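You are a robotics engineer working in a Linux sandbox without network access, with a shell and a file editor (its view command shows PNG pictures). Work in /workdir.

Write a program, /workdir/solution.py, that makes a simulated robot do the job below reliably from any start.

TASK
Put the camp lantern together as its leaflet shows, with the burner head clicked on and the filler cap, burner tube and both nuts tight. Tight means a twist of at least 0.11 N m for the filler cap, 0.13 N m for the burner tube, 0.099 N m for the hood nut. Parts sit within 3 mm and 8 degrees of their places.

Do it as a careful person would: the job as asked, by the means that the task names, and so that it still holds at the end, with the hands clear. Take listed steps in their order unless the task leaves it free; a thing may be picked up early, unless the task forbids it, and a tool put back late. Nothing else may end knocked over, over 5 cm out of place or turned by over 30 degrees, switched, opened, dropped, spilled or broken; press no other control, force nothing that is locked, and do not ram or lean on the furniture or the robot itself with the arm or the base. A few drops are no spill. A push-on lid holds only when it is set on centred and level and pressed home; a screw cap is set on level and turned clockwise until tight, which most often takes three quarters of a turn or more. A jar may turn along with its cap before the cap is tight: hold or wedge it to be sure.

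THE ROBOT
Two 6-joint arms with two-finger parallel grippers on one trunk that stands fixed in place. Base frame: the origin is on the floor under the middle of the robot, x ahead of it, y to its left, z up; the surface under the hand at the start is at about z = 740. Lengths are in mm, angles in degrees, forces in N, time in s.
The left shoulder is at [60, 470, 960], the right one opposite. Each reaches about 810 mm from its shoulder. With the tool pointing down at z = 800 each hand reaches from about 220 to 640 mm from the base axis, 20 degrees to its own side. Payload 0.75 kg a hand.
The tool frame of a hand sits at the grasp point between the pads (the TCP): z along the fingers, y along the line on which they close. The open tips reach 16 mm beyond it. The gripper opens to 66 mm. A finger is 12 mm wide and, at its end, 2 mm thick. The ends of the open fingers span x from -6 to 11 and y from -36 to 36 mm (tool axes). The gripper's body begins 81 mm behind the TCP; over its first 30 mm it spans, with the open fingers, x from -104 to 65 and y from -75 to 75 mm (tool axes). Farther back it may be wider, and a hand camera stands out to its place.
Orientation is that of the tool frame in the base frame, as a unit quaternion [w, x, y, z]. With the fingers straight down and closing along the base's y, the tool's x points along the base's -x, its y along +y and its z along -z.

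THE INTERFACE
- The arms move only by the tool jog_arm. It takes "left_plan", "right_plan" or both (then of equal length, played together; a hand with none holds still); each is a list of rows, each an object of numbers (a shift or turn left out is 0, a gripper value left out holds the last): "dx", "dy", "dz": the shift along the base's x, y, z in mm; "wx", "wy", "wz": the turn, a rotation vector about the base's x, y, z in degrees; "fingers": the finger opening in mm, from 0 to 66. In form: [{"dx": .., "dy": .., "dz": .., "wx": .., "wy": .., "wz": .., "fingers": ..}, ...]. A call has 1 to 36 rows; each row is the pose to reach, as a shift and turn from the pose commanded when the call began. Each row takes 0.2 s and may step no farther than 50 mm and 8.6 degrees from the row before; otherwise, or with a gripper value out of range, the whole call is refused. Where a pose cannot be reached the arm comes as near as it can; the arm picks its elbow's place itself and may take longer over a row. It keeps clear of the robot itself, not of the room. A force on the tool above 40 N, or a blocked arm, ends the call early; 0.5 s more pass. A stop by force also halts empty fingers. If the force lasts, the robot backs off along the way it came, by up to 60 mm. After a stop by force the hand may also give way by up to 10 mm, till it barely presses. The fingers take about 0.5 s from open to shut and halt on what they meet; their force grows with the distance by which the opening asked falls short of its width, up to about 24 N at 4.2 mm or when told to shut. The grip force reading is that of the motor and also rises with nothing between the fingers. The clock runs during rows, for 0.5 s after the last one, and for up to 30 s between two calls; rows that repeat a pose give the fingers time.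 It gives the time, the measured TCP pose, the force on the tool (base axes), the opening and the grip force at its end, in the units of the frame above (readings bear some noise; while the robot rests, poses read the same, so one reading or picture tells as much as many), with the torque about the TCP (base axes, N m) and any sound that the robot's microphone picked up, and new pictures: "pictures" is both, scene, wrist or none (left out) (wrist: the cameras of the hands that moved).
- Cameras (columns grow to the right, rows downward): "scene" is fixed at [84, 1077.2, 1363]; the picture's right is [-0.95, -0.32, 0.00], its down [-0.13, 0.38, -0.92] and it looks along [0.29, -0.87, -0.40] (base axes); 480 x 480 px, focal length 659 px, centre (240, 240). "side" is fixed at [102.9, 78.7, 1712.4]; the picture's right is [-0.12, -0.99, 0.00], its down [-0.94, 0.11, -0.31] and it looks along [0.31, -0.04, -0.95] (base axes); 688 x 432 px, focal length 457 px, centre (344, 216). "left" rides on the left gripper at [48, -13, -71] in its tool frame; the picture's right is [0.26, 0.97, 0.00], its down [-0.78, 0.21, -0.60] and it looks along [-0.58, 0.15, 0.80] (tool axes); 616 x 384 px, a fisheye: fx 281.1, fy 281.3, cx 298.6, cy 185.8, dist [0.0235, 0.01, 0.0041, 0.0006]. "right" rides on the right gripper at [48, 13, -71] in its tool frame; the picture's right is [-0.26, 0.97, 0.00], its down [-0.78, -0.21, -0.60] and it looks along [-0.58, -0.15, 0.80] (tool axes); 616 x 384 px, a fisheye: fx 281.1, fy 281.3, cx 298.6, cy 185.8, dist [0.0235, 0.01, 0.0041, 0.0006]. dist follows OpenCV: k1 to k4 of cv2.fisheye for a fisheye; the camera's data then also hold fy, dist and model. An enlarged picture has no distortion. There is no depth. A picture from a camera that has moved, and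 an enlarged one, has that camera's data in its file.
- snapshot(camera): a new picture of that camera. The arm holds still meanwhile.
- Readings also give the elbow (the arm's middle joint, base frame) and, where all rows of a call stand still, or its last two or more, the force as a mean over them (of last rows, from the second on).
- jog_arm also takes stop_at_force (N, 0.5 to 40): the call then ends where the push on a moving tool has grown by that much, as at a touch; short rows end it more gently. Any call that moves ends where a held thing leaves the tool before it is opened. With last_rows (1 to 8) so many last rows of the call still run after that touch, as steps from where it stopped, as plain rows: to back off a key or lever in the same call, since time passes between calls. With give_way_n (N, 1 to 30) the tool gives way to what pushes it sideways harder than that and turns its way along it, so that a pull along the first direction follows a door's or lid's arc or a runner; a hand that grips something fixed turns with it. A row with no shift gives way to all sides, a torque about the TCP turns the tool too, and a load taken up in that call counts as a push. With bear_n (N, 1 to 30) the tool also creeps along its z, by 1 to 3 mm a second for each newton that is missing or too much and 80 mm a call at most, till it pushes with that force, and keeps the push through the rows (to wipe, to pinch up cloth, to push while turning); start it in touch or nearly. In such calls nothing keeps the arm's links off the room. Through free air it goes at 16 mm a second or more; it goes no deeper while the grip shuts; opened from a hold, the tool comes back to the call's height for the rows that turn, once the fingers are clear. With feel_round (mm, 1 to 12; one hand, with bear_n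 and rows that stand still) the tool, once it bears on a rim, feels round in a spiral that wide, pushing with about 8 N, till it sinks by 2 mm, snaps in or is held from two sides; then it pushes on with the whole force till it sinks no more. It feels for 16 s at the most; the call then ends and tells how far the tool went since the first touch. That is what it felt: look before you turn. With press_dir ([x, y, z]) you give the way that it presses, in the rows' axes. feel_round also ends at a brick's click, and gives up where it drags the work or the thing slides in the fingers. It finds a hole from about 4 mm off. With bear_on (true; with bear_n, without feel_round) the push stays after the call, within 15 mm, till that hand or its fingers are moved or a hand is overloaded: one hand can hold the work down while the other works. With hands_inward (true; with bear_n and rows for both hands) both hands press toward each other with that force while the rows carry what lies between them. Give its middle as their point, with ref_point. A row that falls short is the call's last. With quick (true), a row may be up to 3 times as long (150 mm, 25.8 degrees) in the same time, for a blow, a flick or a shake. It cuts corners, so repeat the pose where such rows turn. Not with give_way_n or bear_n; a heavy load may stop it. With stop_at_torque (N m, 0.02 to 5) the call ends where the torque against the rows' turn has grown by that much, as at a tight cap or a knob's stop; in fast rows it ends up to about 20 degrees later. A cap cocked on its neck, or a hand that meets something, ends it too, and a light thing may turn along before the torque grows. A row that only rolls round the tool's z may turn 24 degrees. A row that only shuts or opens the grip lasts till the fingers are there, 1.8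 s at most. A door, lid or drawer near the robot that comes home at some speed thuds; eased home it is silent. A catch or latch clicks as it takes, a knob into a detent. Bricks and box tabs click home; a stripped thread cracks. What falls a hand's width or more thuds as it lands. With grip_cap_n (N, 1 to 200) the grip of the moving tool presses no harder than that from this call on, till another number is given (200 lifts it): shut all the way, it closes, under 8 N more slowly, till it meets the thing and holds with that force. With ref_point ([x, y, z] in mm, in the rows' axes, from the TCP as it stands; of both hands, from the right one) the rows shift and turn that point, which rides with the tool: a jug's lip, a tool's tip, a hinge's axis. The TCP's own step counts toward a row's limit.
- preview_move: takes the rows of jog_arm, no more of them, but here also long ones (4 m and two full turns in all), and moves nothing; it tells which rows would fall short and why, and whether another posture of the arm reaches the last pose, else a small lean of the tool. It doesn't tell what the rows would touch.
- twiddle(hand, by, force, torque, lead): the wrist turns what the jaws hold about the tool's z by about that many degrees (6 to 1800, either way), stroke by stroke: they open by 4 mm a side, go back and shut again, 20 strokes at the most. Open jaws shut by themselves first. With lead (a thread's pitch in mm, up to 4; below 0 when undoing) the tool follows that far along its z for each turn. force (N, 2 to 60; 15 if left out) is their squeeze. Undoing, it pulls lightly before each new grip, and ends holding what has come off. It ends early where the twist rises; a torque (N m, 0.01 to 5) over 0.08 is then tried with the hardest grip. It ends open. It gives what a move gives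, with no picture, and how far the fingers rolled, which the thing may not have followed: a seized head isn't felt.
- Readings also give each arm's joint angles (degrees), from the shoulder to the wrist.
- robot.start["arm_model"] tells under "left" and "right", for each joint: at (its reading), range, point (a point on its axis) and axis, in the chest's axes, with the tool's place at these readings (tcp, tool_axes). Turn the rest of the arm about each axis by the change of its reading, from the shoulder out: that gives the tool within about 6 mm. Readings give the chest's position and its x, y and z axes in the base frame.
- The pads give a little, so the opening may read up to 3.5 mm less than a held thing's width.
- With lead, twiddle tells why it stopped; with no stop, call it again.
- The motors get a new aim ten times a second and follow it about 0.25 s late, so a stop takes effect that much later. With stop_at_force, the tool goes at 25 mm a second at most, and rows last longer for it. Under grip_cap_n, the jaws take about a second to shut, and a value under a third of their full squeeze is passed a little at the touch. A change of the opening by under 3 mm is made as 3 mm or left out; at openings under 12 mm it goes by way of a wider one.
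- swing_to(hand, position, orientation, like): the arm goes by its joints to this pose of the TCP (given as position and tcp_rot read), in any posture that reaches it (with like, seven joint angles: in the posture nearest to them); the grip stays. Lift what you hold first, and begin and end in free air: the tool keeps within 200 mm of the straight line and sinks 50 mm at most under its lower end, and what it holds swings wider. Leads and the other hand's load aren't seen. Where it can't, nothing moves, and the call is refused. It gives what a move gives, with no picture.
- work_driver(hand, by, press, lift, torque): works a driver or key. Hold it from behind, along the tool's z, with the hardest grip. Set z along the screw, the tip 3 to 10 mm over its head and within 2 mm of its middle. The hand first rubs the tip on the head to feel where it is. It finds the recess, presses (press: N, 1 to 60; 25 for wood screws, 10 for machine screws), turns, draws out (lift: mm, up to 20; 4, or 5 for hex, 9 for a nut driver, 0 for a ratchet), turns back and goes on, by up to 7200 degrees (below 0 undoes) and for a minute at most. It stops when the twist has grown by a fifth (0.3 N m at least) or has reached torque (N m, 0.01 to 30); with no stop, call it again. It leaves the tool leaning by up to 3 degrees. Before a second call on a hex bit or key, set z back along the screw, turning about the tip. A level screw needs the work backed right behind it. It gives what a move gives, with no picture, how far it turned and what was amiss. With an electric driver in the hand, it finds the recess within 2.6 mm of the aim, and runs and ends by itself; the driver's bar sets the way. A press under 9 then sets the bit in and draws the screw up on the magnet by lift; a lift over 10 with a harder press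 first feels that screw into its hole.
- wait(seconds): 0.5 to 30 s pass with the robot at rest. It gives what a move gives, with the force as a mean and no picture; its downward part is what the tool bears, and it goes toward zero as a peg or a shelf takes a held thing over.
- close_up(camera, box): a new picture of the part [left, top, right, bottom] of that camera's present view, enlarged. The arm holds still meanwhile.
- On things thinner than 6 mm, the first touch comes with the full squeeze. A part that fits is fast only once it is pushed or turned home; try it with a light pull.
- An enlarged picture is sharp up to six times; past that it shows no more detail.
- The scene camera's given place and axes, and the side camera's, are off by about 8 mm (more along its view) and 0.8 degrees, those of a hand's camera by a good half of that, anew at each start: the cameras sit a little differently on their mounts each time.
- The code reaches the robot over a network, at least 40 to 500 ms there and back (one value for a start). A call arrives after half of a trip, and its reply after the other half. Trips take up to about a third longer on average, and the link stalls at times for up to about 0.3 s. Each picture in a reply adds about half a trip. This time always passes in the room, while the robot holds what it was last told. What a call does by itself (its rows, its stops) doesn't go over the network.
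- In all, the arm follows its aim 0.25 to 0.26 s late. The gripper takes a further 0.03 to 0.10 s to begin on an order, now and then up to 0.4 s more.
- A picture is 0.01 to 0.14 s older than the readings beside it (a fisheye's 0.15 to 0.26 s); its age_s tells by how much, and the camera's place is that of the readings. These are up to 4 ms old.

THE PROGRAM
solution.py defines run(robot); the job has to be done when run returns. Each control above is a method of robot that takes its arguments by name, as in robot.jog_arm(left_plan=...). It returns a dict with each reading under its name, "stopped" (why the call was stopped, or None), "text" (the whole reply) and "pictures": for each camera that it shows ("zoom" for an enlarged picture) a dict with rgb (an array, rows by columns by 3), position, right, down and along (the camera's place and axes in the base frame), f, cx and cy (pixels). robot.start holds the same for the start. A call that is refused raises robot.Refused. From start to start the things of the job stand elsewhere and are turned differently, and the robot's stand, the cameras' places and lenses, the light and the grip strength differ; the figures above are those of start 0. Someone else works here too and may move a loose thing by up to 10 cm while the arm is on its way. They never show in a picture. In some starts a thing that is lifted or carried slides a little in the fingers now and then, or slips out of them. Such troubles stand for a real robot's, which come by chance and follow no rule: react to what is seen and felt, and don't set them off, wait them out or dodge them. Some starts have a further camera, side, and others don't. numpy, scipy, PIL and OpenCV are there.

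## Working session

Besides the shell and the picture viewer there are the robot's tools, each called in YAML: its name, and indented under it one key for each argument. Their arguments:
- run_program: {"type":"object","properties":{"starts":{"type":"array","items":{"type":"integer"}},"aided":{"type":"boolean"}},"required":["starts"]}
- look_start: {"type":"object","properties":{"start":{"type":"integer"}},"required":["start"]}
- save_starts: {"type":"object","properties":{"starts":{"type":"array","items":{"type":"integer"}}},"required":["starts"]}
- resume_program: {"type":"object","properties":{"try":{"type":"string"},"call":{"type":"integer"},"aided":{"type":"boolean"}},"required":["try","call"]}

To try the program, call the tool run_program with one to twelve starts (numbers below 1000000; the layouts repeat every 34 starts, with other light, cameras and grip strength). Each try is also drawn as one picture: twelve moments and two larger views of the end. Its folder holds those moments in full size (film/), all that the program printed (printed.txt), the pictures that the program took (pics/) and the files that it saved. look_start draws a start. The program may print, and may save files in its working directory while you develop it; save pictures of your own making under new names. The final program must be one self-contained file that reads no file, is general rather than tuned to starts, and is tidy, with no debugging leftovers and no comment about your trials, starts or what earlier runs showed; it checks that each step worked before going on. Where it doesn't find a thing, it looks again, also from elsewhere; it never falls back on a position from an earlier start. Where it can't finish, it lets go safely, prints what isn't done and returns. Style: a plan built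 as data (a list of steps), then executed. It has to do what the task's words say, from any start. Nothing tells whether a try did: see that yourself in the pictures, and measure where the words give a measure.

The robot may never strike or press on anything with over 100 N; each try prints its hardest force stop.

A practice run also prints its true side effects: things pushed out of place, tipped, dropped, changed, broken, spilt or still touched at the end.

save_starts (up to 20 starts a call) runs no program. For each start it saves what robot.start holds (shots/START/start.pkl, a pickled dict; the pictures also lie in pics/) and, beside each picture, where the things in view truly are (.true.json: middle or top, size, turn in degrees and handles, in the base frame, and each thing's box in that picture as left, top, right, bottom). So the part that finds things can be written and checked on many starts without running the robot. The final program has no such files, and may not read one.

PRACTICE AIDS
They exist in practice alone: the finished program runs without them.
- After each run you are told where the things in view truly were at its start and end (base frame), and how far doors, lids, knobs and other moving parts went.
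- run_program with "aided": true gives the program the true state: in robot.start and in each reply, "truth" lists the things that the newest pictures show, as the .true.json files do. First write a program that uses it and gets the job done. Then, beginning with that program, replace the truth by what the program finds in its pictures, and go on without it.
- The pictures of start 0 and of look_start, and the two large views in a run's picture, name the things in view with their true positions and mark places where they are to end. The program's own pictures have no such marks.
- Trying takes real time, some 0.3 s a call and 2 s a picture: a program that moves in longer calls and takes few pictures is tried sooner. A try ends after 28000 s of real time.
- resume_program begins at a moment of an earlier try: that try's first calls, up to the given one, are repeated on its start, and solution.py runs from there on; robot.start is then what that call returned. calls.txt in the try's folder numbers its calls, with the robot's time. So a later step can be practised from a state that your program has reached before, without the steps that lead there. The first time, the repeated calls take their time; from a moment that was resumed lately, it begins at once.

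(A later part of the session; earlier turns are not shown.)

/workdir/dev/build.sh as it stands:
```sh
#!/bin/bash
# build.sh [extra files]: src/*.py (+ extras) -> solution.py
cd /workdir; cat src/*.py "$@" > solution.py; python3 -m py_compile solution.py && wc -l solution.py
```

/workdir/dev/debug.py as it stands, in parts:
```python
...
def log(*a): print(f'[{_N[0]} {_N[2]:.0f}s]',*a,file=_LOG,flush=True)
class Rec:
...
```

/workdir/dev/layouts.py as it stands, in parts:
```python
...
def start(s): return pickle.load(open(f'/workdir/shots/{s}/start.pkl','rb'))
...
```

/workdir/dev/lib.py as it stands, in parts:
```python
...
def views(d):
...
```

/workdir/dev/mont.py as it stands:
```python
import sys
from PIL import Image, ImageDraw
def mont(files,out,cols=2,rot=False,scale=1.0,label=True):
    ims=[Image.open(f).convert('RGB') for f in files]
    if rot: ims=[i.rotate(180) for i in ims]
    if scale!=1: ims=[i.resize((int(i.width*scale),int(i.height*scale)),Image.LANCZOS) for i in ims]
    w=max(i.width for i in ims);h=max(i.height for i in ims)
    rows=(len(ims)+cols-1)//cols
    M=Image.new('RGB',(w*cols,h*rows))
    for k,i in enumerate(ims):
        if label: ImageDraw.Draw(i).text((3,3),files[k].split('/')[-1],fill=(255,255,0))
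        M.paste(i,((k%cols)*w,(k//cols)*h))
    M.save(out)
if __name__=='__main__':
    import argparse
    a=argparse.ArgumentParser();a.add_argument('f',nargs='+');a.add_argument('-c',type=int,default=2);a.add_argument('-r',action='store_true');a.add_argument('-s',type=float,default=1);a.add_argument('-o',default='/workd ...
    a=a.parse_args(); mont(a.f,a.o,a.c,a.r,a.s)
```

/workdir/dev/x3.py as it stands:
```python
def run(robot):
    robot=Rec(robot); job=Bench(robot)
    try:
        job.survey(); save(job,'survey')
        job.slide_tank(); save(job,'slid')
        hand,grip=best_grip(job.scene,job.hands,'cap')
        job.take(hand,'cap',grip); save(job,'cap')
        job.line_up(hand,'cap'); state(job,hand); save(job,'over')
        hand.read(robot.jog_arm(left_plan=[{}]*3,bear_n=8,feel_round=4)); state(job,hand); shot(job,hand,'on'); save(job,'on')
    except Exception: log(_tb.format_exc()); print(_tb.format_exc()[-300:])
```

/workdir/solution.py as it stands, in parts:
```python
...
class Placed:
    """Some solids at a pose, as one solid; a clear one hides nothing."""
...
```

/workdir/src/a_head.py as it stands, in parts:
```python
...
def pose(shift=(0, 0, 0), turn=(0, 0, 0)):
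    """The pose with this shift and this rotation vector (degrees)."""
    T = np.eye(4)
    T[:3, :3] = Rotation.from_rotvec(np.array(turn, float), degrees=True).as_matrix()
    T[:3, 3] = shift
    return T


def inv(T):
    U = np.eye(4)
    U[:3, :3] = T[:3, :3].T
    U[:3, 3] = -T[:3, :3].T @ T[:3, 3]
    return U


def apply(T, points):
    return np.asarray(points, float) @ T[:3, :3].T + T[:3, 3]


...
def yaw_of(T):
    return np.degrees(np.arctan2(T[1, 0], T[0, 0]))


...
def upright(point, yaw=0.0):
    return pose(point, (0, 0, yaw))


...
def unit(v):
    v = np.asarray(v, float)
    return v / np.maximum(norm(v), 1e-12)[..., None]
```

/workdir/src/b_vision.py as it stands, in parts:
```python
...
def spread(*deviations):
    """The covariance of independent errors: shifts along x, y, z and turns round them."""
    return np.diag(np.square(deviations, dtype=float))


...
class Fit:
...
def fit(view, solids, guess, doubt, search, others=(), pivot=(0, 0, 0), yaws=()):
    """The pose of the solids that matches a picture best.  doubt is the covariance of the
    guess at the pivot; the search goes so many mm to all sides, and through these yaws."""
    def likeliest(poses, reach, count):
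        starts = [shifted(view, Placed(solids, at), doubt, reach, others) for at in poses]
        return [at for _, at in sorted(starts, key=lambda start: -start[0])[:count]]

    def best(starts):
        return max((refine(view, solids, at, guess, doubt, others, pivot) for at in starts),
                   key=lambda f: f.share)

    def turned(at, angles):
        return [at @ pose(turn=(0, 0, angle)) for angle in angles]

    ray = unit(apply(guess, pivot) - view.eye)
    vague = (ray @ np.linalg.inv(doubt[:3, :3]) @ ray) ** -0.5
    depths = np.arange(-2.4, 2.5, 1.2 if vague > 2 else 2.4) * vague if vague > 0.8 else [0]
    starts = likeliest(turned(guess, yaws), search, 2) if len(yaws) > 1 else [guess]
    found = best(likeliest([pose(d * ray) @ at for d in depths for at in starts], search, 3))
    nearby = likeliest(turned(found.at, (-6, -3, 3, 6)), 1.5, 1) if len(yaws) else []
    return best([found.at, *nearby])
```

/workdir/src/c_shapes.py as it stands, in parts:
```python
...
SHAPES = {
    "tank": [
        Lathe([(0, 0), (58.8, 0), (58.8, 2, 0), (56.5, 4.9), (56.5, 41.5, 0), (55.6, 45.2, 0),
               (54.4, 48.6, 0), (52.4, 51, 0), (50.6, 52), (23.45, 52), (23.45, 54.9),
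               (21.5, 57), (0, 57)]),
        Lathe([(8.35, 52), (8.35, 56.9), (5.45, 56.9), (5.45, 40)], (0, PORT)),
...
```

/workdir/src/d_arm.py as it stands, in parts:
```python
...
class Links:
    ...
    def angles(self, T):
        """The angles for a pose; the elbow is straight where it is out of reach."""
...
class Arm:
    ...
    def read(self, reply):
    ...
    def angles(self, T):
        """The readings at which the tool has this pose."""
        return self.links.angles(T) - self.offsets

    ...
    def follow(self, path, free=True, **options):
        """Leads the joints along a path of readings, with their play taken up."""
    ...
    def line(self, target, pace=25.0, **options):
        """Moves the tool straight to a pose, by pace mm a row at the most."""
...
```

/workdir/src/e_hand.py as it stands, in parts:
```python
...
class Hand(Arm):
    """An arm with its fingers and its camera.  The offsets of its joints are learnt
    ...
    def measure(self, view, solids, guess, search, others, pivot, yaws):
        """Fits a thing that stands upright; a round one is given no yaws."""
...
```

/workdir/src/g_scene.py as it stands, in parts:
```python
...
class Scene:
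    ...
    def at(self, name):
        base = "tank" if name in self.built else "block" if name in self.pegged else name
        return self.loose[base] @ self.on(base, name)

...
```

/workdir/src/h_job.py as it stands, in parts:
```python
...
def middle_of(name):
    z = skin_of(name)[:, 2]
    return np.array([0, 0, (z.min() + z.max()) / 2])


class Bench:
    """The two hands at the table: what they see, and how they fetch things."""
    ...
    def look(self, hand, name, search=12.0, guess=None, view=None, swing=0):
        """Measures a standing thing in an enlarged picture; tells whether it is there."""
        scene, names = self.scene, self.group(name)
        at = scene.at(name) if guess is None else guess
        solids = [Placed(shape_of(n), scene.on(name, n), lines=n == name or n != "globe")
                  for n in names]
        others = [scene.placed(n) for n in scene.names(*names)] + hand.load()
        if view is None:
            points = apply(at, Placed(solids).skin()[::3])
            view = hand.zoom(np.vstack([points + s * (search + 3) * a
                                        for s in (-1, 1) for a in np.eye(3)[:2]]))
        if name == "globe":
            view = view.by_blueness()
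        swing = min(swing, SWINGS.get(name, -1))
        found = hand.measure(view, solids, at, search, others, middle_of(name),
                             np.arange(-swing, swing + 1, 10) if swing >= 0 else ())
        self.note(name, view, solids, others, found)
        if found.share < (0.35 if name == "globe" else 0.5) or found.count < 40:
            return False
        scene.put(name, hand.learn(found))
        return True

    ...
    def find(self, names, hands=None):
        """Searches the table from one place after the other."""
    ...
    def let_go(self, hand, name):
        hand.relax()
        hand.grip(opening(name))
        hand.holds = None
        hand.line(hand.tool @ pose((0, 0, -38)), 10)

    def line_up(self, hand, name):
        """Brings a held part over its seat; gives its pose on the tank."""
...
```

View /workdir/dev/m.png

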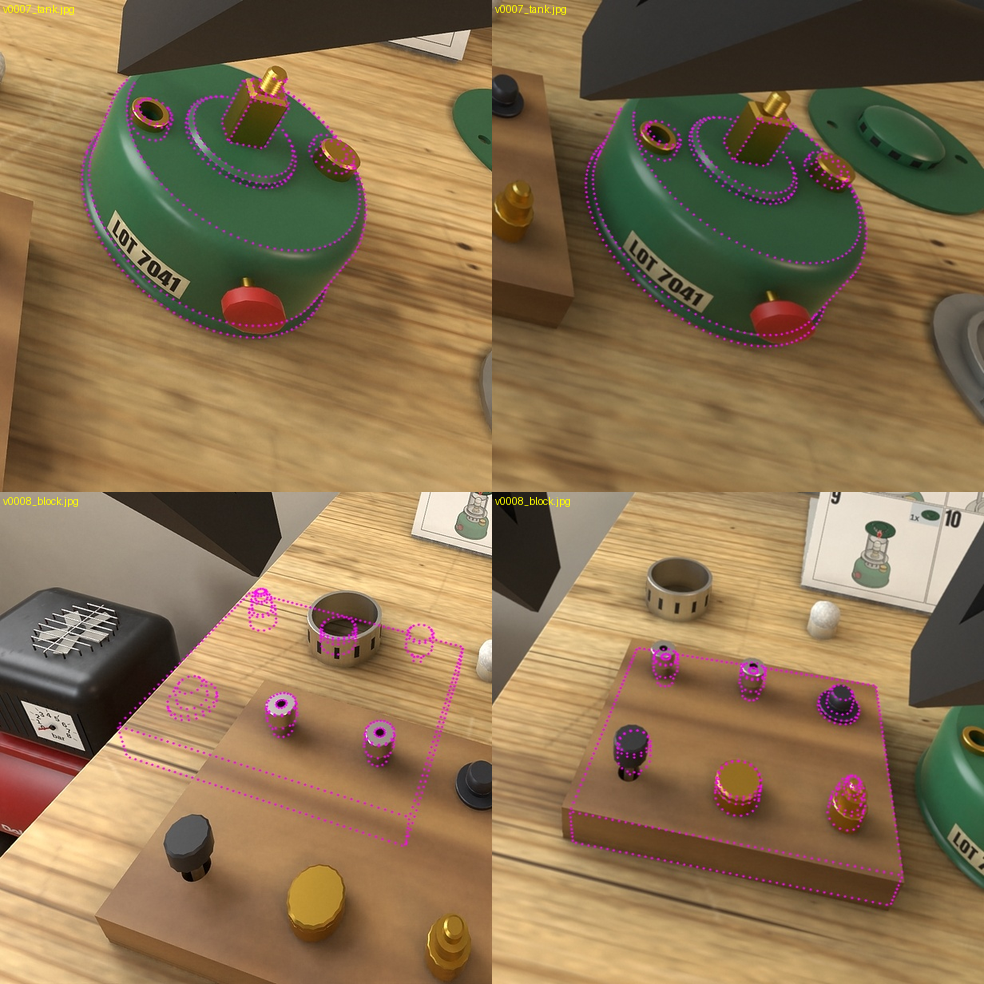

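```bash
cd /workdir && python3 - <<'E'
import re
p='src/b_vision.py';s=open(p).read()
old=s[s.index("    ray = unit(apply(guess, pivot) - view.eye)"):]
new='''    def staggered(poses, by):
        return [pose(d * by * ray) @ at for d in depths for at in poses]

    ray = unit(apply(guess, pivot) - view.eye)
    vague = (ray @ np.linalg.inv(doubt[:3, :3]) @ ray) ** -0.5
    depths = np.arange(-2.4, 2.5, 1.2 if vague > 2 else 2.4) if vague > 0.8 else [0]
    starts = likeliest(turned(guess, yaws), search, 2) if len(yaws) > 1 else [guess]
    found = best(likeliest(staggered(starts, vague), search, 3))
    starts = [found.at] + (likeliest(turned(found.at, (-6, -3, 3, 6)), 1.5, 1) if len(yaws) else [])
    if len(yaws) and np.ptp(yaws) > 180:
        starts += likeliest(staggered(turned(found.at, [180]), vague / 2), 8, 2)
    if vague > 2 and found.share < 0.75:
        starts += likeliest(staggered([found.at], vague / 2), 8, 2)
    return best(starts)
'''
s=s.replace(old,new);open(p,'w').write(s)
E
cat > dev/f1.py <<'E'
from lib import *
import time
for s in (9,23):
    V=views(f'/workdir/runs/017_start{s}')
    v=V[0]
    for g in (upright((503,58,740)) if s==9 else upright((491,31,740)),):
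        t=time.time()
        doubt=spread(60,60,6,2,2,300)
        f=fit(v,SHAPES['tank'],g,doubt,25,(),middle_of('tank'),np.arange(-180,181,10))
        print(s,f.share,f.at[:3,3],yaw_of(f.at),time.time()-t)
E
python3 dev/f1.py
```

```text
9 0.8647837833919421 [519.88  46.1  734.72] -4.531926222725946 1.2789263725280762
23 0.731898513189843 [521.81   5.7  728.79] -1.5553895832905753 1.244889259338379
```

```bash
cd /workdir && python3 - <<'E'
p='src/h_job.py';s=open(p).read()
s=s.replace('''found.share < (0.35 if name == "globe" else 0.5)''','''found.share < (0.45 if name == "globe" else 0.6)''')
s=s.replace('''        hand.line(hand.tool @ pose((0, 0, -38)), 10)

    def line_up''','''        path = [hand.angles(hand.tool @ pose((0, 0, -d))) for d in (5, 12, 20, 29, 38)]
        hand.follow(path[:1] + [q for q in path[1:] if q[2] > 8])

    def line_up''')
open(p,'w').write(s)
E
dev/build.sh dev/debug.py dev/x3.py
```

```text
1434 solution.py
```

run_program:
  starts: [9,23,1]

```text
start 9: the program ran to its end; ended at 76 s after 48 calls; force stops 0; side effects: none; picture: runs/018_start9/film.png
truly, at the start (base frame, mm): pump plunger middle [387.0, 280.0, 770.0], turned -91.0 degrees; slotted collar middle [563.0, 283.0, 754.0], turned -79.0 degrees; lantern frame middle [465.0, -99.0, 782.0], turned -88.0 degrees; hard mantle middle [572.0, 169.0, 754.0], turned -120.0 degrees; glass globe middle [462.0, -222.0, 774.0], turned -80.0 degrees; lantern hood middle [633.0, -164.0, 748.0], turned -85.0 degrees; filler cap middle [387.0, 222.0, 774.0], turned -91.0 degrees; burner tube middle [386.0, 164.0, 781.0], turned -91.0 degrees; burner head middle [462.0, 163.0, 774.0], turned -91.0 degrees; hood nut middle [463.0, 279.0, 777.0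], turned -91.0 degrees; hood nut middle [463.0, 221.0, 777.0], turned -91.0 degrees; drilled parts block middle [425.0, 221.0, 757.0], turned -91.0 degrees; lantern tank middle [523.0, 50.0, 789.0], turned -90.0 degrees
truly, at the end (base frame, mm): pump plunger middle [387.0, 280.0, 770.0], turned -91.0 degrees; slotted collar middle [563.0, 283.0, 754.0], turned -79.0 degrees; lantern frame middle [465.0, -99.0, 782.0], turned -88.0 degrees; hard mantle middle [572.0, 169.0, 754.0], turned -120.0 degrees; glass globe middle [462.0, -222.0, 774.0], turned -80.0 degrees; lantern hood middle [633.0, -164.0, 748.0], turned -85.0 degrees; filler cap middle [387.0, 222.0, 774.0], turned -91.0 degrees; burner tube middle [386.0, 164.0, 781.0], turned -91.0 degrees; burner head middle [462.0, 163.0, 774.0], turned -91.0 degrees; hood nut middle [463.0, 279.0, 777.0], turned -91.0 degrees; hood nut middle [463.0, 221.0, 777.0], turned -91.0 degrees; lantern tank middle [384.0, 32.0, 789.0], turned -17.0 degrees; drilled parts block middle [425.0, 221.0, 757.0], turned -91.0 degrees; friction plate middle [460.0, -388.0, 754.0], turned -76.0 degrees; long plate rest middle [460.0, -460.0, 746.0], turned -90.0 degrees; friction plate middle [460.0, -532.0, 754.0], turned -90.0 degrees
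 "solution.py", line 1314, in slide_tank
    self.slide(way, yaw)
    ~~~~~~~~~~^^^^^^^^^^
  File "solution.py", line 1336, in slide
    self.reach_for(hand, "tank", grip)
    ~~~~~~~~~~~~~~^^^^^^^^^^^^^^^^^^^^
  File "solution.py", line 1259, in reach_for
    raise Lost(name)
<run_path>.Lost: tank

start 23: the program ran to its end; ended at 125 s after 74 calls; force stops 0; side effects: lantern filler is still touched; picture: runs/018_start23/film.png
truly, at the start (base frame, mm): pump plunger middle [482.0, 226.0, 770.0], turned -89.0 degrees; slotted collar middle [668.0, 239.0, 754.0], turned -80.0 degrees; lantern frame middle [480.0, -137.0, 782.0], turned -71.0 degrees; hard mantle middle [668.0, 116.0, 754.0], turned -68.0 degrees; glass globe middle [591.0, -295.0, 774.0], turned -62.0 degrees; lantern hood middle [621.0, -148.0, 748.0], turned -96.0 degrees; filler cap middle [483.0, 168.0, 774.0], turned -89.0 degrees; burner tube middle [484.0, 110.0, 781.0], turned -89.0 degrees; burner head middle [560.0, 112.0, 774.0], turned -89.0 degrees; hood nut middle [558.0, 228.0, 777.0], turned -89.0 degrees; hood nut middle [559.0, 170.0, 777.0], turned -89.0 degrees; drilled parts block middle [521.0, 169.0, 757.0], turned -89.0 degrees; lantern tank middle [523.0, 0.0, 789.0], turned -90.0 degrees
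truly, at the end (base frame, mm): pump plunger middle [482.0, 226.0, 770.0], turned -89.0 degrees; slotted collar middle [668.0, 239.0, 754.0], turned -80.0 degrees; lantern frame middle [480.0, -137.0, 782.0], turned -71.0 degrees; hard mantle middle [668.0, 116.0, 754.0], turned -68.0 degrees; glass globe middle [591.0, -295.0, 774.0], turned -62.0 degrees; lantern hood middle [621.0, -148.0, 748.0], turned -96.0 degrees; filler cap middle [277.0, 10.0, 804.0], turned -169.0 degrees; burner tube middle [484.0, 110.0, 781.0], turned -89.0 degrees; burner head middle [560.0, 112.0, 774.0], turned -89.0 degrees; hood nut middle [558.0, 228.0, 777.0], turned -89.0 degrees; hood nut middle [559.0, 170.0, 777.0], turned -89.0 degrees; lantern tank middle [289.0, 50.0, 789.0], turned -115.0 degrees; drilled parts block middle [521.0, 169.0, 757.0], turned -89.0 degrees; friction plate middle [460.0, -438.0, 754.0], turned -76.0 degrees; long plate rest middle [460.0, -510.0, 746.0], turned -90.0 degrees; friction plate middle [460.0, -582.0, 754.0], turned -90.0 degrees

start 1: the program ran to its end; ended at 129 s after 85 calls; force stops 0; side effects: lantern filler is still touched; picture: runs/018_start1/film.png
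truly, at the start (base frame, mm): pump plunger middle [414.0, 252.0, 770.0], turned -123.0 degrees; slotted collar middle [618.0, 252.0, 754.0], turned -97.0 degrees; lantern frame middle [461.0, -133.0, 782.0], turned -63.0 degrees; hard mantle middle [558.0, 97.0, 754.0], turned -71.0 degrees; glass globe middle [596.0, -284.0, 774.0], turned -98.0 degrees; lantern hood middle [589.0, -169.0, 748.0], turned -103.0 degrees; filler cap middle [383.0, 203.0, 774.0], turned -123.0 degrees; burner tube middle [352.0, 154.0, 781.0], turned -123.0 degrees; burner head middle [416.0, 113.0, 774.0], turned -123.0 degrees; hood nut middle [478.0, 211.0, 777.0], turned -123.0 degrees; hood nut middle [447.0, 162.0, 777.0], turned -123.0 degrees; drilled parts block middle [415.0, 183.0, 757.0], turned -123.0 degrees; lantern tank middle [523.0, 0.0, 789.0], turned -90.0 degrees
truly, at the end (base frame, mm): pump plunger middle [414.0, 252.0, 770.0], turned -123.0 degrees; slotted collar middle [618.0, 252.0, 754.0], turned -97.0 degrees; lantern frame middle [461.0, -133.0, 782.0], turned -63.0 degrees; hard mantle middle [558.0, 97.0, 754.0], turned -71.0 degrees; glass globe middle [596.0, -284.0, 774.0], turned -98.0 degrees; lantern hood middle [589.0, -169.0, 748.0], turned -103.0 degrees; filler cap middle [275.0, -7.0, 804.0], turned -179.0 degrees; burner tube middle [352.0, 154.0, 781.0], turned -123.0 degrees; burner head middle [416.0, 113.0, 774.0], turned -123.0 degrees; hood nut middle [478.0, 211.0, 777.0], turned -123.0 degrees; hood nut middle [447.0, 162.0, 777.0], turned -123.0 degrees; lantern tank middle [284.0, 33.0, 789.0], turned -111.0 degrees; drilled parts block middle [415.0, 183.0, 757.0], turned -123.0 degrees; friction plate middle [460.0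, -438.0, 754.0], turned -76.0 degrees; long plate rest middle [460.0, -510.0, 746.0], turned -90.0 degrees; friction plate middle [460.0, -582.0, 754.0], turned -90.0 degrees
```

```bash
cd /workdir && grep look runs/018_start9/out.txt | cut -c1-170 | tail -14; echo; sed -n '/CHECKPOINT survey/,$p' runs/018_start1/out.txt | cut -c1-200; tail -5 runs/018_start1/replies.txt | cut -c1-600;  tail -6 runs/018_start23/out.txt | cut -c1-200; grep -A12 feel_round runs/018_start23/replies.txt | cut -c1-400
```

```text
[9 6s] look block share 0.28 n 744 at [482.76 146.23 739.78] 43.9 step [-29.73   3.73  -0.22   0.     0.05   8.94]
[10 6s] look hood share 0.72 n 306 at [ 599.69 -182.13  743.38] -1.5 step [  9.56 -24.61   3.38  -0.14  -0.98  -1.52]
[11 6s] look frame share 0.80 n 417 at [442.29 -96.53 739.36] -3.1 step [ -0.43 -11.65  -0.64   0.16  -0.29  -3.12]
[12 6s] look collar share 0.86 n 548 at [571.1  272.81 742.51] -0.3 step [-6.49 -4.77  2.51  0.3  -0.36 -0.32]
[13 6s] look mantle share 0.87 n 143 at [569.04 158.84 739.91] 0.0 step [-3.46 -3.67 -0.09  0.03  0.01  0.04]
[14 6s] look globe share 0.11 n 404 at [657.71 338.91 739.98] 0.0 step [-39.78 -16.09  -0.02   0.01   0.01   0.02]
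[15 6s] look globe share 0.10 n 402 at [787.   333.95 740.14] -0.1 step [ -0.51 -18.54   0.14  -0.01  -0.03  -0.14]
[16 6s] look globe share 0.10 n 443 at [717.48 334.97 739.94] -0.1 step [-20.01 -22.53  -0.06  -0.01   0.01  -0.07]
[23 24s] look globe share 0.69 n 524 at [ 457.36 -233.9   734.97] -1.1 step [-14.03   6.41  -5.05  -0.53   1.85  -1.07]
[26 30s] look block share 0.82 n 862 at [428.54 211.59 737.21] -3.8 step [ 1.   -0.55 -2.8  -1.53 -0.15  1.21]
[30 42s] look tank share 0.73 n 801 at [527.19  49.21 742.66] 178.3 step [ 7.61 11.38  2.66  0.71 -0.4  -2.15]
[32 44s] look tank share 0.68 n 891 at [527.34  47.54 739.79] 179.3 step [-0.1   0.47 -0.21  0.05  0.02 -0.08]
[45 66s] look tank share 0.75 n 771 at [385.    37.63 740.04] -107.8 step [  1.35  -4.11   0.04  -0.04   0.01 -19.07]
[48 76s] look tank share 0.58 n 851 at [382.87  37.73 739.27] -109.1 step [-2.13 -0.08 -0.73  0.04 -0.08 -1.32]

[24 24s] CHECKPOINT survey
[25 27s] grip 32 -> 32.0 0.0
[28 35s] look tank share 0.85 n 806 at [530.79   0.34 739.18] -0.0 step [ 9.92 14.45 -0.82 -0.11  0.24  3.03]
[28 35s]    offsets right [ 0.08 -0.2   0.34 -0.21 -0.38  0.07] at [530.6    1.22 740.  ]
[30 37s] look tank share 0.86 n 881 at [530.6    0.89 740.08] 0.1 step [ 0.02 -0.3   0.08 -0.03  0.03 -0.09]
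[30 37s]    offsets right [ 0.1  -0.2   0.37 -0.25 -0.43  0.13] at [530.6   1.1 740. ]
[32 41s] settle True [-0.63 -0.09  0.07] [-0.41 -0.11 -0.12]
[34 44s] settle True [-0.13  0.17  0.28] [-0.01 -0.18  0.23]
[35 45s] grip 0 -> 18.0 31.2
[38 49s] grip 32 -> 31.9 0.0
[40 52s] look tank share 0.84 n 855 at [385.09 -15.67 739.89] -11.9 step [-2.12 -0.46 -0.11  0.09  0.14  1.68]
[40 52s]    offsets right [ 0.17 -0.06  0.14 -0.4  -0.21  0.28] at [385.56 -15.5  740.  ]
[41 54s] grip 32 -> 31.9 0.0
[43 57s] look tank share 0.81 n 909 at [385.36 -17.1  739.19] -12.2 step [-0.35 -1.34 -0.81 -0.31 -0.18 -0.15]
[43 57s]    offsets right [ 0.03 -0.09  0.04 -0.07 -0.22  0.09] at [385.53 -16.16 740.  ]
[46 62s] settle True [-0.04  0.43  1.83] [ 0.17  0.12 -0.05]
[50 67s] settle True [-0.55  0.55  0.03] [0.29 0.13 0.29]
[51 68s] grip 0 -> 18.0 31.2
[54 72s] grip 32 -> 31.9 0.0
[56 74s] look tank share 0.85 n 824 at [297.31  33.42 740.1 ] -18.5 step [-1.18  0.7   0.1   0.02 -0.01  1.72]
[56 74s]    offsets right [ 0.03 -0.06  0.   -0.07 -0.19  0.08] at [297.31  33.39 740.  ]
[56 74s] CHECKPOINT slid
[57 77s] grip 40 -> 40.0 0.1
[59 81s] look block share 0.71 n 509 at [412.55 175.74 737.86] -33.5 step [ 0.08 -1.5  -2.14  0.13  0.4  -0.25]
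[59 81s]    offsets left [ 0.43  0.32 -0.99 -1.65  2.16 -2.59] at [411.64 176.51 740.  ]
[60 81s] look cap share 0.65 n 333 at [380.17 197.51 766.75] -33.6 step [ 0.18 -0.04 -0.25  0.02 -0.04 -0.02]
[60 81s]    offsets left [ 0.45  0.29 -0.99 -1.69  2.2  -2.56] at [380.12 197.57 767.  ]
[62 83s] look block share 0.70 n 577 at [411.68 176.63 740.28] -33.6 step [ 0.04  0.13  0.28 -0.02 -0.01  0.  ]
[62 83s]    offsets left [ 0.44  0.22 -0.82 -1.68  2.12 -2.59] at [411.11 177.11 740.  ]
[63 83s] look cap share 0.64 n 327 at [379.67 198.12 766.83] -33.6 step [ 0.08 -0.05 -0.17  0.02 -0.01 -0.02]
[63 83s]    offsets left [ 0.45  0.24 -0.89 -1.7   2.16 -2.58] at [379.86 197.95 767.  ]
[64 86s] settle True [-0.68  1.17  0.14] [ 0.   -0.06 -0.05]
[65 88s] settle True [-0.2  -0.08 -0.71] [ 0.11  0.05 -0.  ]
[66 88s] grip 0 -> 23.0 30.5
[68 90s] look held cap share 0.72 n 273 at [379.43 198.89 790.59] -33.7 step 
[68 90s] held cap [-1.39  0.36 17.1 ] [ -0.57   0.03 -57.3 ]
[68 90s] CHECKPOINT cap
[71 101s] look tank share 0.66 n 683 at [290.26  27.95 740.38] -19.3 step [-6.96 -5.61  0.38  0.21  0.1  -0.72]
[71 101s]    offsets left [ 0.46  0.2  -0.75 -1.7   1.85 -2.55] at [290.78  27.21 740.  ]
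[72 101s] look held cap share 0.83 n 274 at [286.31  -3.83 816.75] -88.1 step 
[72 101s] held cap [-1.63  0.18 17.79] [ -0.36  -0.09 -57.3 ]
[74 104s] look tank share 0.66 n 705 at [290.21  27.28 739.85] -19.3 step [-0.57  0.07 -0.15  0.01  0.   -0.06]
[74 104s]    offsets left [ 0.46  0.16 -0.7  -1.7   1.83 -2.54] at [290.18  27.39 740.  ]
[83 116s] settle False [ 0.16 -0.28  0.45] [-0.12 -0.02 -0.  ]
[83 116s]  foot [ -0.25 -40.87  64.65] tilt [ 0.05 -0.11] yaw -70.0 F [-5.8 10.2 -0.1] T [-0.11 -0.08 -0.04] gap 23.0 lag [ 0.1   1.22 -0.28 -0.14  0.14  0.08]
[83 116s] CHECKPOINT over
[84 128s]  foot [ -5.52 -46.6   54.99] tilt [-1.62  1.41] yaw -69.9 F [  5.2 -15.8   9.4] T [ 0.15 -0.06 -0.02] gap 23.0 lag [ 1.03  1.99 -3.8  -0.36  5.14  1.2 ]
[85 128s] CHECKPOINT on
the left tool went since the first touch: [-9.1, -0.6, -0.9]
chest position: [-0.1, -0.1, 959.9]
chest axes: [[1.0, 0.0, 0.0], [0.0, 1.0, 0.0001], [0.0, -0.0001, 1.0]]
--- 85 close_up {'camera': 'left', 'box': [208, 46, 413, 251]}
2.64 times; it has an f, cx and cy of its own
[71 111s]    offsets left [-0.78  0.38 -0.88  1.35 -0.4  -2.55] at [307.2  47.9 740. ]
[72 113s] settle True [ 0.34 -0.19  0.61] [ 0.11  0.19 -0.19]
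[72 113s]  foot [ -0.35 -41.06  64.49] tilt [-0.22  0.02] yaw -69.8 F [ 0.1 -0.9  1.5] T [0.1  0.02 0.02] gap 22.6 lag [ 0.1   1.22  0.28  0.14 -0.14 -0.08]
[72 113s] CHECKPOINT over
[73 125s]  foot [ -8.93 -46.16  54.96] tilt [-1.19  0.67] yaw -70.1 F [  6.8 -13.3   8.7] T [ 0.16 -0.02 -0.08] gap 22.6 lag [ 1.24  1.79 -2.81 -0.07  3.52  0.89]
[74 125s] CHECKPOINT on
--- 73 jog_arm {'left_plan': 3, 'bear_n': 8, 'feel_round': 4}
time: 124.6
left_position: [280.8, 16.3, 817.3]
left_tcp_rot: [-0.002, 0.731, 0.683, -0.001]
left_contact_force: [6.8, -13.3, 8.7]
left_mean force: [-0.14, 0.02, 9.86]
left_torque: [0.16, -0.02, -0.08]
left_finger_gap: 22.6
left_grip_force: 33.1
left_joint angles: [64.0, 39.8, 0.0, 77.0, 0.3, 63.5, -30.1]
left_elbow: [163.9, 256.0, 1152.1]
right_position: [269.6, -382.7, 1023.4]
right_tcp_rot: [-0.023, -0.077, 0.997, -0.012]
```

```bash
cd /workdir && grep -A32 feel_round runs/018_start23/replies.txt | tail -20 | cut -c1-400; head -5 runs/018_start9/out.txt | cut -c1-200; python3 dev/mont.py runs/018_start9/v0007_tank.jpg runs/018_start1/v0071_tank.jpg runs/018_start1/v0074_tank.jpg runs/018_start1/v0072_held_cap.jpg runs/018_start1/v0085_on.jpg runs/018_start1/v0063_cap.jpg -c 3 -s 0.7
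```

```text
left_torque: [0.16, -0.02, -0.08]
left_finger_gap: 22.6
left_grip_force: 33.1
left_joint angles: [64.0, 39.8, 0.0, 77.0, 0.3, 63.5, -30.1]
left_elbow: [163.9, 256.0, 1152.1]
right_position: [269.6, -382.7, 1023.4]
right_tcp_rot: [-0.023, -0.077, 0.997, -0.012]
right_contact_force: [1.0, 0.4, 0.2]
right_mean force: [0.46, 0.22, -0.06]
right_torque: [0.0, 0.01, -0.02]
right_finger_gap: 66.0
right_grip_force: 0.0
right_joint angles: [23.1, -22.7, 0.0, 119.7, -0.5, 85.9, 14.2]
right_elbow: [4.1, -494.0, 1260.0]
left joints allow a turn about the tool's z of: [140.0, -200.0]
the left tool went since the first touch: [-10.2, -0.5, -1.0]
chest position: [-0.1, -0.2, 959.9]
chest axes: [[1.0, 0.0, 0.0], [0.0, 1.0, 0.0001], [0.0, -0.0001, 1.0]]
--- 74 close_up {'camera': 'left', 'box': [191, 21, 414, 244]}
2.33 times; it has an f, cx and cy of its own
[2 4s] grip 30 -> 30.0 0.0
[4 6s] grip 66 -> 65.9 0.0
[5 6s] fingers left True [-0.06 -4.88  1.44]
[7 6s] look tank share 0.63 n 766 at [520.1   46.05 735.42] -178.3 step [  17.06  -12.53   -4.6     1.01    1.96 -178.28]
[7 6s]    offsets left [-0.7  -1.36  2.69  1.45 -3.27 -0.94] at [519.24  37.23 740.  ]
```

View /workdir/dev/m.png

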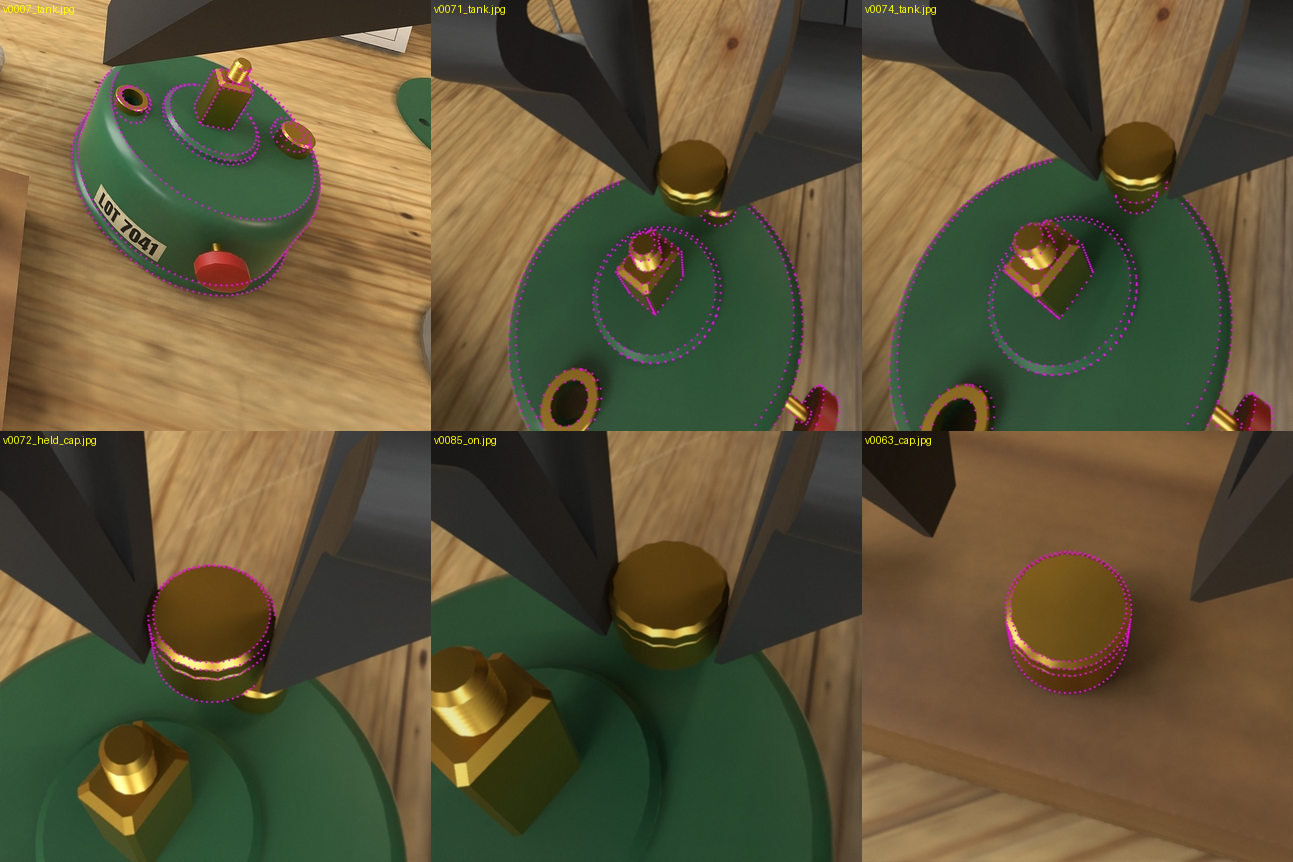

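```bash
cd /workdir && cat > dev/f1.py <<'E'
from lib import *
from layouts import start
import time
class R: start=start(9)
V=views(f'/workdir/runs/018_start9')
v=V[0]
h=Hand(R,'left'); h.q=v.hands[0][0]
g=upright((503.04,58.58,740))
_r=refine
def refine(*a):
    f=_r(*a); print('  from',a[2][:3,3],'%.0f'%yaw_of(a[2]),'to',f.at[:3,3],'%.0f'%yaw_of(f.at),'%.2f'%f.share); return f
import lib; lib.refine=refine
f=h.measure(v,SHAPES['tank'],g,25,(),middle_of('tank'),np.arange(-180,181,10))
print(f.share,f.at[:3,3],yaw_of(f.at))
E
python3 dev/f1.py
```

```text
  from [514.38  47.28 740.72] -180 to [518.42  46.58 731.62] -180 0.52
  from [514.38  47.28 740.72] 180 to [518.41  46.6  731.7 ] 180 0.52
  from [524.71  41.12 728.86] -180 to [520.    46.11 735.28] -179 0.64
  from [520.    46.11 735.28] -179 to [520.09  46.07 735.44] -178 0.63
  from [520.    46.11 735.28] 175 to [518.11  46.07 735.22] 176 0.61
  from [520.    46.11 735.28] 1 to [519.89  46.09 734.69] -5 0.86
  from [525.56  42.97 729.36] 1 to [519.88  46.09 734.7 ] -5 0.87
  from [520.    46.11 735.28] -179 to [520.09  46.07 735.44] -178 0.63
  from [525.57  42.97 729.36] -179 to [519.89  46.1  737.  ] -179 0.59
0.8654262972180666 [519.88  46.09 734.7 ] -4.533536319725553
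```

```bash
cd /workdir && diff runs/018_start9/solution.py solution.py && echo same; grep -n "staggered" solution.py; cat >> dev/f1.py <<'E'
print('---')
f=h.measure(v,[Placed(SHAPES['tank'])],g,25,[],middle_of('tank'),np.arange(-180,181,10))
print(f.share,f.at[:3,3],yaw_of(f.at))
E
python3 dev/f1.py | sed -n '/---/,$p'; grep -n "look tank" runs/018_start9/out.txt | head -3
```

```text
same
432:    def staggered(poses, by):
439:    found = best(likeliest(staggered(starts, vague), search, 3))
442:        starts += likeliest(staggered(turned(found.at, [180]), vague / 2), 8, 2)
444:        starts += likeliest(staggered([found.at], vague / 2), 8, 2)
---
  from [514.38  47.28 740.72] -180 to [518.45  46.56 731.63] -180 0.51
  from [514.38  47.28 740.72] 180 to [518.42  46.56 731.61] 180 0.52
  from [524.71  41.12 728.85] -180 to [519.99  46.12 735.26] -179 0.64
  from [519.99  46.12 735.26] -179 to [520.07  46.08 735.43] -178 0.63
  from [519.99  46.12 735.26] 175 to [518.11  46.07 735.22] 176 0.61
  from [519.99  46.12 735.26] 1 to [519.89  46.09 734.69] -5 0.86
  from [525.55  42.98 729.34] 1 to [519.88  46.09 734.7 ] -5 0.87
  from [519.99  46.12 735.26] -179 to [520.07  46.08 735.43] -178 0.63
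  from [525.56  42.97 729.34] -179 to [519.89  46.1  737.01] -179 0.59
0.8654028556728268 [519.88  46.09 734.7 ] -4.533544807248546
4:[7 6s] look tank share 0.63 n 766 at [520.1   46.05 735.42] -178.3 step [  17.06  -12.53   -4.6     1.01    1.96 -178.28]
28:[30 42s] look tank share 0.73 n 801 at [527.19  49.21 742.66] 178.3 step [ 7.61 11.38  2.66  0.71 -0.4  -2.15]
30:[32 44s] look tank share 0.68 n 891 at [527.34  47.54 739.79] 179.3 step [-0.1   0.47 -0.21  0.05  0.02 -0.08]
```

```bash
cd /workdir && sed -i 's/503.04,58.58/505,57.5/' dev/f1.py && python3 dev/f1.py | sed -n '/---/,$p'
```

```text
---
  from [513.8   47.69 740.6 ] -180 to [518.9   46.53 734.91] 176 0.63
  from [513.8   47.69 740.6 ] 180 to [518.9   46.53 734.92] 176 0.64
  from [524.29  41.48 728.66] -180 to [520.03  46.09 735.26] -178 0.64
  from [520.03  46.09 735.26] -178 to [520.11  46.06 735.56] -178 0.62
  from [520.03  46.09 735.26] 176 to [518.12  46.02 735.17] 176 0.60
  from [520.03  46.09 735.26] 2 to [519.9   46.07 734.67] -5 0.86
  from [525.67  42.9  729.31] 2 to [519.89  46.09 734.69] -5 0.86
  from [520.03  46.09 735.26] -178 to [520.11  46.06 735.56] -178 0.62
  from [525.68  42.9  729.31] -178 to [519.89  46.1  737.05] -179 0.58
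0.8644393965104757 [519.89  46.09 734.69] -4.533436979346398
```

```bash
cd /workdir && cat >> dev/f1.py <<'E'
print('+++')
b=Bench(R); b.left.q=v.hands[0][0]
print(b.look(b.left,'tank',25,g,v,180), yaw_of(b.scene.at('tank')))
E
python3 dev/f1.py | sed -n '/+++/,$p'; head -12 runs/018_start9/calls.txt | cut -c1-200; ls -la runs/018_start9 | head
```

```text
+++
  from [513.8   47.69 740.6 ] -180 to [518.91  46.53 734.9 ] 176 0.63
  from [513.8   47.69 740.6 ] 180 to [518.9   46.53 734.88] 177 0.64
  from [524.29  41.48 728.66] -180 to [520.02  46.09 735.27] -178 0.64
  from [520.02  46.09 735.27] -178 to [520.09  46.06 735.49] -178 0.63
  from [520.02  46.09 735.27] 176 to [518.09  46.07 735.23] 176 0.61
  from [520.02  46.09 735.27] 2 to [519.89  46.09 734.69] -5 0.86
  from [525.66  42.9  729.32] 2 to [519.89  46.09 734.69] -5 0.86
  from [520.02  46.09 735.27] -178 to [520.09  46.06 735.49] -178 0.63
  from [525.67  42.9  729.32] -178 to [519.88  46.1  737.09] -179 0.58
True -4.11981805961646
1 2.7 s jog_arm
2 3.9 s jog_arm
3 4.3 s close_up
4 5.8 s jog_arm
5 6.1 s close_up
6 6.7 s snapshot
7 7.2 s close_up
8 9.5 s close_up
9 10.8 s close_up
10 12.1 s close_up
11 13.3 s close_up
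12 14.5 s close_up
total 11404
drwxr-xr-x  4 agent agent    4096 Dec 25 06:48 .
drwxr-xr-x 31 agent agent    4096 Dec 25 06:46 ..
-rw-r--r--  1 agent agent     870 Jan  1  1970 calls.txt
-rw-r--r--  1 agent agent 1425799 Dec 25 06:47 ck_survey.pkl
drwxr-xr-x  2 agent agent    4096 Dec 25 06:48 film
-rw-r--r--  1 agent agent 1188000 Jan  1  1970 film.png
-rw-r--r--  1 agent agent    3644 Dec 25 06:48 out.txt
drwxr-xr-x  2 agent agent    4096 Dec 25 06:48 pics
-rw-r--r--  1 agent agent     301 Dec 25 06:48 printed.txt
```

```bash
cd /workdir && cat > dev/x4.py <<'E'
_r=refine
def refine(*a):
    f=_r(*a); log('  from',a[2][:3,3],'%.0f'%yaw_of(a[2]),'to',f.at[:3,3],'%.0f'%yaw_of(f.at),'%.2f'%f.share); return f
def run(robot):
    robot=Rec(robot); job=Bench(robot)
    log(np.__version__,cv2.__version__)
    job.find(['tank'])
E
dev/build.sh dev/debug.py dev/x4.py
```

```text
1431 solution.py
```

run_program:
  starts: [9]

```text
start 9: the program ran to its end; ended at 8 s after 7 calls; force stops 0; side effects: none; picture: runs/019_start9/film.png
truly, at the start (base frame, mm): pump plunger middle [387.0, 280.0, 770.0], turned -91.0 degrees; slotted collar middle [563.0, 283.0, 754.0], turned -79.0 degrees; lantern frame middle [465.0, -99.0, 782.0], turned -88.0 degrees; hard mantle middle [572.0, 169.0, 754.0], turned -120.0 degrees; glass globe middle [462.0, -222.0, 774.0], turned -80.0 degrees; lantern hood middle [633.0, -164.0, 748.0], turned -85.0 degrees; filler cap middle [387.0, 222.0, 774.0], turned -91.0 degrees; burner tube middle [386.0, 164.0, 781.0], turned -91.0 degrees; burner head middle [462.0, 163.0, 774.0], turned -91.0 degrees; hood nut middle [463.0, 279.0, 777.0], turned -91.0 degrees; hood nut middle [463.0, 221.0, 777.0],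 turned -91.0 degrees; drilled parts block middle [425.0, 221.0, 757.0], turned -91.0 degrees; lantern tank middle [523.0, 50.0, 789.0], turned -90.0 degrees
truly, at the end (base frame, mm): pump plunger middle [387.0, 280.0, 770.0], turned -91.0 degrees; slotted collar middle [563.0, 283.0, 754.0], turned -79.0 degrees; lantern frame middle [465.0, -99.0, 782.0], turned -88.0 degrees; hard mantle middle [572.0, 169.0, 754.0], turned -120.0 degrees; glass globe middle [462.0, -222.0, 774.0], turned -80.0 degrees; lantern hood middle [633.0, -164.0, 748.0], turned -85.0 degrees; filler cap middle [387.0, 222.0, 774.0], turned -91.0 degrees; burner tube middle [386.0, 164.0, 781.0], turned -91.0 degrees; burner head middle [462.0, 163.0, 774.0], turned -91.0 degrees; hood nut middle [463.0, 279.0, 777.0], turned -91.0 degrees; hood nut middle [463.0, 221.0, 777.0], turned -91.0 degrees; drilled parts block middle [425.0, 221.0, 757.0], turned -91.0 degrees; lantern tank middle [523.0, 50.0, 789.0], turned -90.0 degrees
```

```bash
cd /workdir && cut -c1-150 runs/019_start9/out.txt; python3 -c "import numpy,cv2;print(numpy.__version__,cv2.__version__)"
```

```text
[0 0s] 2.3.5 4.12.0
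[2 4s] grip 30 -> 30.0 0.0
[3 4s]   from [369.24 196.21 982.81] 175 to [368.65 196.32 982.92] 175 0.97
[3 4s]   from [372.32 197.04 978.87] 175 to [368.65 196.32 982.92] 175 0.97
[3 4s]   from [365.73 195.8  986.16] 175 to [368.65 196.32 982.92] 175 0.97
[3 4s]   from [368.65 196.32 982.92] 175 to [368.65 196.32 982.92] 175 0.97
[4 6s] grip 66 -> 65.9 0.0
[5 6s]   from [369.16 196.59 983.08] 175 to [368.56 196.35 983.08] 175 0.95
[5 6s]   from [372.05 196.24 978.71] 175 to [368.56 196.35 983.08] 175 0.95
[5 6s]   from [365.35 194.51 985.79] 175 to [364.41 194.16 986.88] 175 0.64
[5 6s]   from [368.56 196.35 983.08] 175 to [368.56 196.35 983.08] 175 0.95
[5 6s] fingers left True [-0.06 -4.88  1.44]
[7 6s]   from [513.42  48.29 740.64] -180 to [518.89  46.52 734.84] 177 0.65
[7 6s]   from [513.42  48.29 740.64] 180 to [518.83  46.52 734.9 ] 177 0.64
[7 6s]   from [525.03  41.82 728.82] -180 to [519.99  46.11 735.08] -178 0.63
[7 6s]   from [518.89  46.52 734.84] 177 to [518.17  46.28 735.26] 176 0.61
[7 6s]   from [518.89  46.52 734.84] -177 to [520.    46.11 735.11] -178 0.63
[7 6s]   from [518.89  46.52 734.84] -3 to [519.9   46.1  734.59] -5 0.87
[7 6s]   from [524.43  43.35 728.91] -3 to [519.9   46.1  734.59] -5 0.87
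[7 6s]   from [518.89  46.52 734.84] 177 to [518.17  46.28 735.26] 176 0.61
[7 6s]   from [524.44  43.35 728.91] 177 to [518.23  46.1  735.14] 176 0.61
[7 6s] look tank share 0.87 n 808 at [519.9   46.1  734.59] -4.5 step [ 17.45 -12.79  -5.43   1.63   0.12  -4.53]
[7 6s]    offsets left [ 0.33 -0.88  0.91 -0.81 -1.34 -0.25] at [520.52  40.41 740.  ]
2.3.5 4.12.0
```

```bash
cd /workdir && cat > dev/f1.py <<'E'
from lib import *
from layouts import start
class R: start=start(9)
v=views(f'/workdir/runs/018_start9')[0]
for gx in (500,502.5,505):
  for gy in (55,57.5,60):
    h=Hand(R,'left'); h.q=v.hands[0][0]
    f=h.measure(v,[Placed(SHAPES['tank'])],upright((gx,gy,740)),25,[],middle_of('tank'),np.arange(-180,181,10))
    print(gx,gy,'%.2f'%f.share,f.at[:3,3],'%.0f'%yaw_of(f.at),f.step)
E
python3 dev/f1.py; diff runs/018_start9/solution.py runs/019_start9/solution.py | head -5; diff runs/018_start9/solution.py runs/017_start9/solution.py | head -30
```

```text
500 55 0.87 [519.9   46.08 734.69] -5 [ 19.95 -10.31  -5.33   1.62   0.12  -4.54]
500 57.5 0.87 [519.89  46.09 734.69] -5 [ 19.95 -12.8   -5.33   1.62   0.12  -4.54]
500 60 0.87 [519.89  46.09 734.69] -5 [ 19.95 -15.3   -5.33   1.62   0.13  -4.54]
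502.5 55 0.87 [519.9   46.08 734.69] -5 [ 17.45 -10.31  -5.33   1.62   0.12  -4.54]
502.5 57.5 0.63 [520.1   46.05 735.42] -178 [  17.06  -12.53   -4.6     1.01    1.96 -178.28]
502.5 60 0.87 [519.89  46.09 734.69] -5 [ 17.45 -15.3   -5.33   1.62   0.13  -4.54]
505 55 0.62 [520.12  46.06 735.68] -178 [  14.42   -9.93   -4.33    1.3     1.8  -178.36]
505 57.5 0.86 [519.89  46.09 734.69] -5 [ 14.94 -12.8   -5.33   1.62   0.13  -4.54]
505 60 0.87 [519.89  46.09 734.69] -5 [ 14.95 -15.3   -5.33   1.62   0.12  -4.54]
1424a1425,1427
> _r=refine
> def refine(*a):
>     f=_r(*a); log('  from',a[2][:3,3],'%.0f'%yaw_of(a[2]),'to',f.at[:3,3],'%.0f'%yaw_of(f.at),'%.2f'%f.share); return f
1427,1434c1430,1431
432,434d431
<     def staggered(poses, by):
<         return [pose(d * by * ray) @ at for d in depths for at in poses]
< 
437c434
<     depths = np.arange(-2.4, 2.5, 1.2 if vague > 2 else 2.4) if vague > 0.8 else [0]
---
>     depths = np.arange(-2.4, 2.5, 1.2 if vague > 2 else 2.4) * vague if vague > 0.8 else [0]
439,445c436,438
<     found = best(likeliest(staggered(starts, vague), search, 3))
<     starts = [found.at] + (likeliest(turned(found.at, (-6, -3, 3, 6)), 1.5, 1) if len(yaws) else [])
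<     if len(yaws) and np.ptp(yaws) > 180:
<         starts += likeliest(staggered(turned(found.at, [180]), vague / 2), 8, 2)
<     if vague > 2 and found.share < 0.75:
<         starts += likeliest(staggered([found.at], vague / 2), 8, 2)
<     return best(starts)
---
>     found = best(likeliest([pose(d * ray) @ at for d in depths for at in starts], search, 3))
>     nearby = likeliest(turned(found.at, (-6, -3, 3, 6)), 1.5, 1) if len(yaws) else []
>     return best([found.at, *nearby])
1169c1162
<         if found.share < (0.45 if name == "globe" else 0.6) or found.count < 40:
---
>         if found.share < (0.35 if name == "globe" else 0.5) or found.count < 40:
1348,1349c1341
<         path = [hand.angles(hand.tool @ pose((0, 0, -d))) for d in (5, 12, 20, 29, 38)]
<         hand.follow(path[:1] + [q for q in path[1:] if q[2] > 8])
---
>         hand.line(hand.tool @ pose((0, 0, -38)), 10)
```

```bash
cd /workdir && cat > dev/f1.py <<'E'
from lib import *
from layouts import start
import lib
class R: start=start(9)
v=views(f'/workdir/runs/018_start9')[0]
_r=refine
def refine(*a):
    f=_r(*a); print('  from',a[2][:3,3],'%.1f'%yaw_of(a[2]),'to',f.at[:3,3],'%.0f'%yaw_of(f.at),'%.2f'%f.share); return f
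lib.refine=refine
h=Hand(R,'left'); h.q=v.hands[0][0]
f=h.measure(v,[Placed(SHAPES['tank'])],upright((502.5,57.5,740)),25,[],middle_of('tank'),np.arange(-180,181,10))
E
python3 dev/f1.py
```

```text
  from [513.42  48.28 740.64] -180.0 to [518.55  46.34 735.06] 178 0.59
  from [513.42  48.28 740.64] 180.0 to [518.66  46.39 735.04] 177 0.60
  from [525.02  41.83 728.82] -180.0 to [520.02  46.08 735.18] -178 0.63
  from [520.02  46.08 735.18] -178.0 to [520.1   46.05 735.42] -178 0.63
  from [520.02  46.08 735.18] 176.0 to [518.11  46.07 735.21] 176 0.60
  from [520.02  46.08 735.18] 2.0 to [519.64  46.26 734.88] -1 0.61
  from [525.56  42.91 729.26] 2.0 to [519.65  46.26 734.87] -1 0.62
  from [520.02  46.08 735.18] -178.0 to [520.1   46.05 735.42] -178 0.63
  from [525.57  42.91 729.26] -178.0 to [519.9   46.11 736.97] -179 0.59
```

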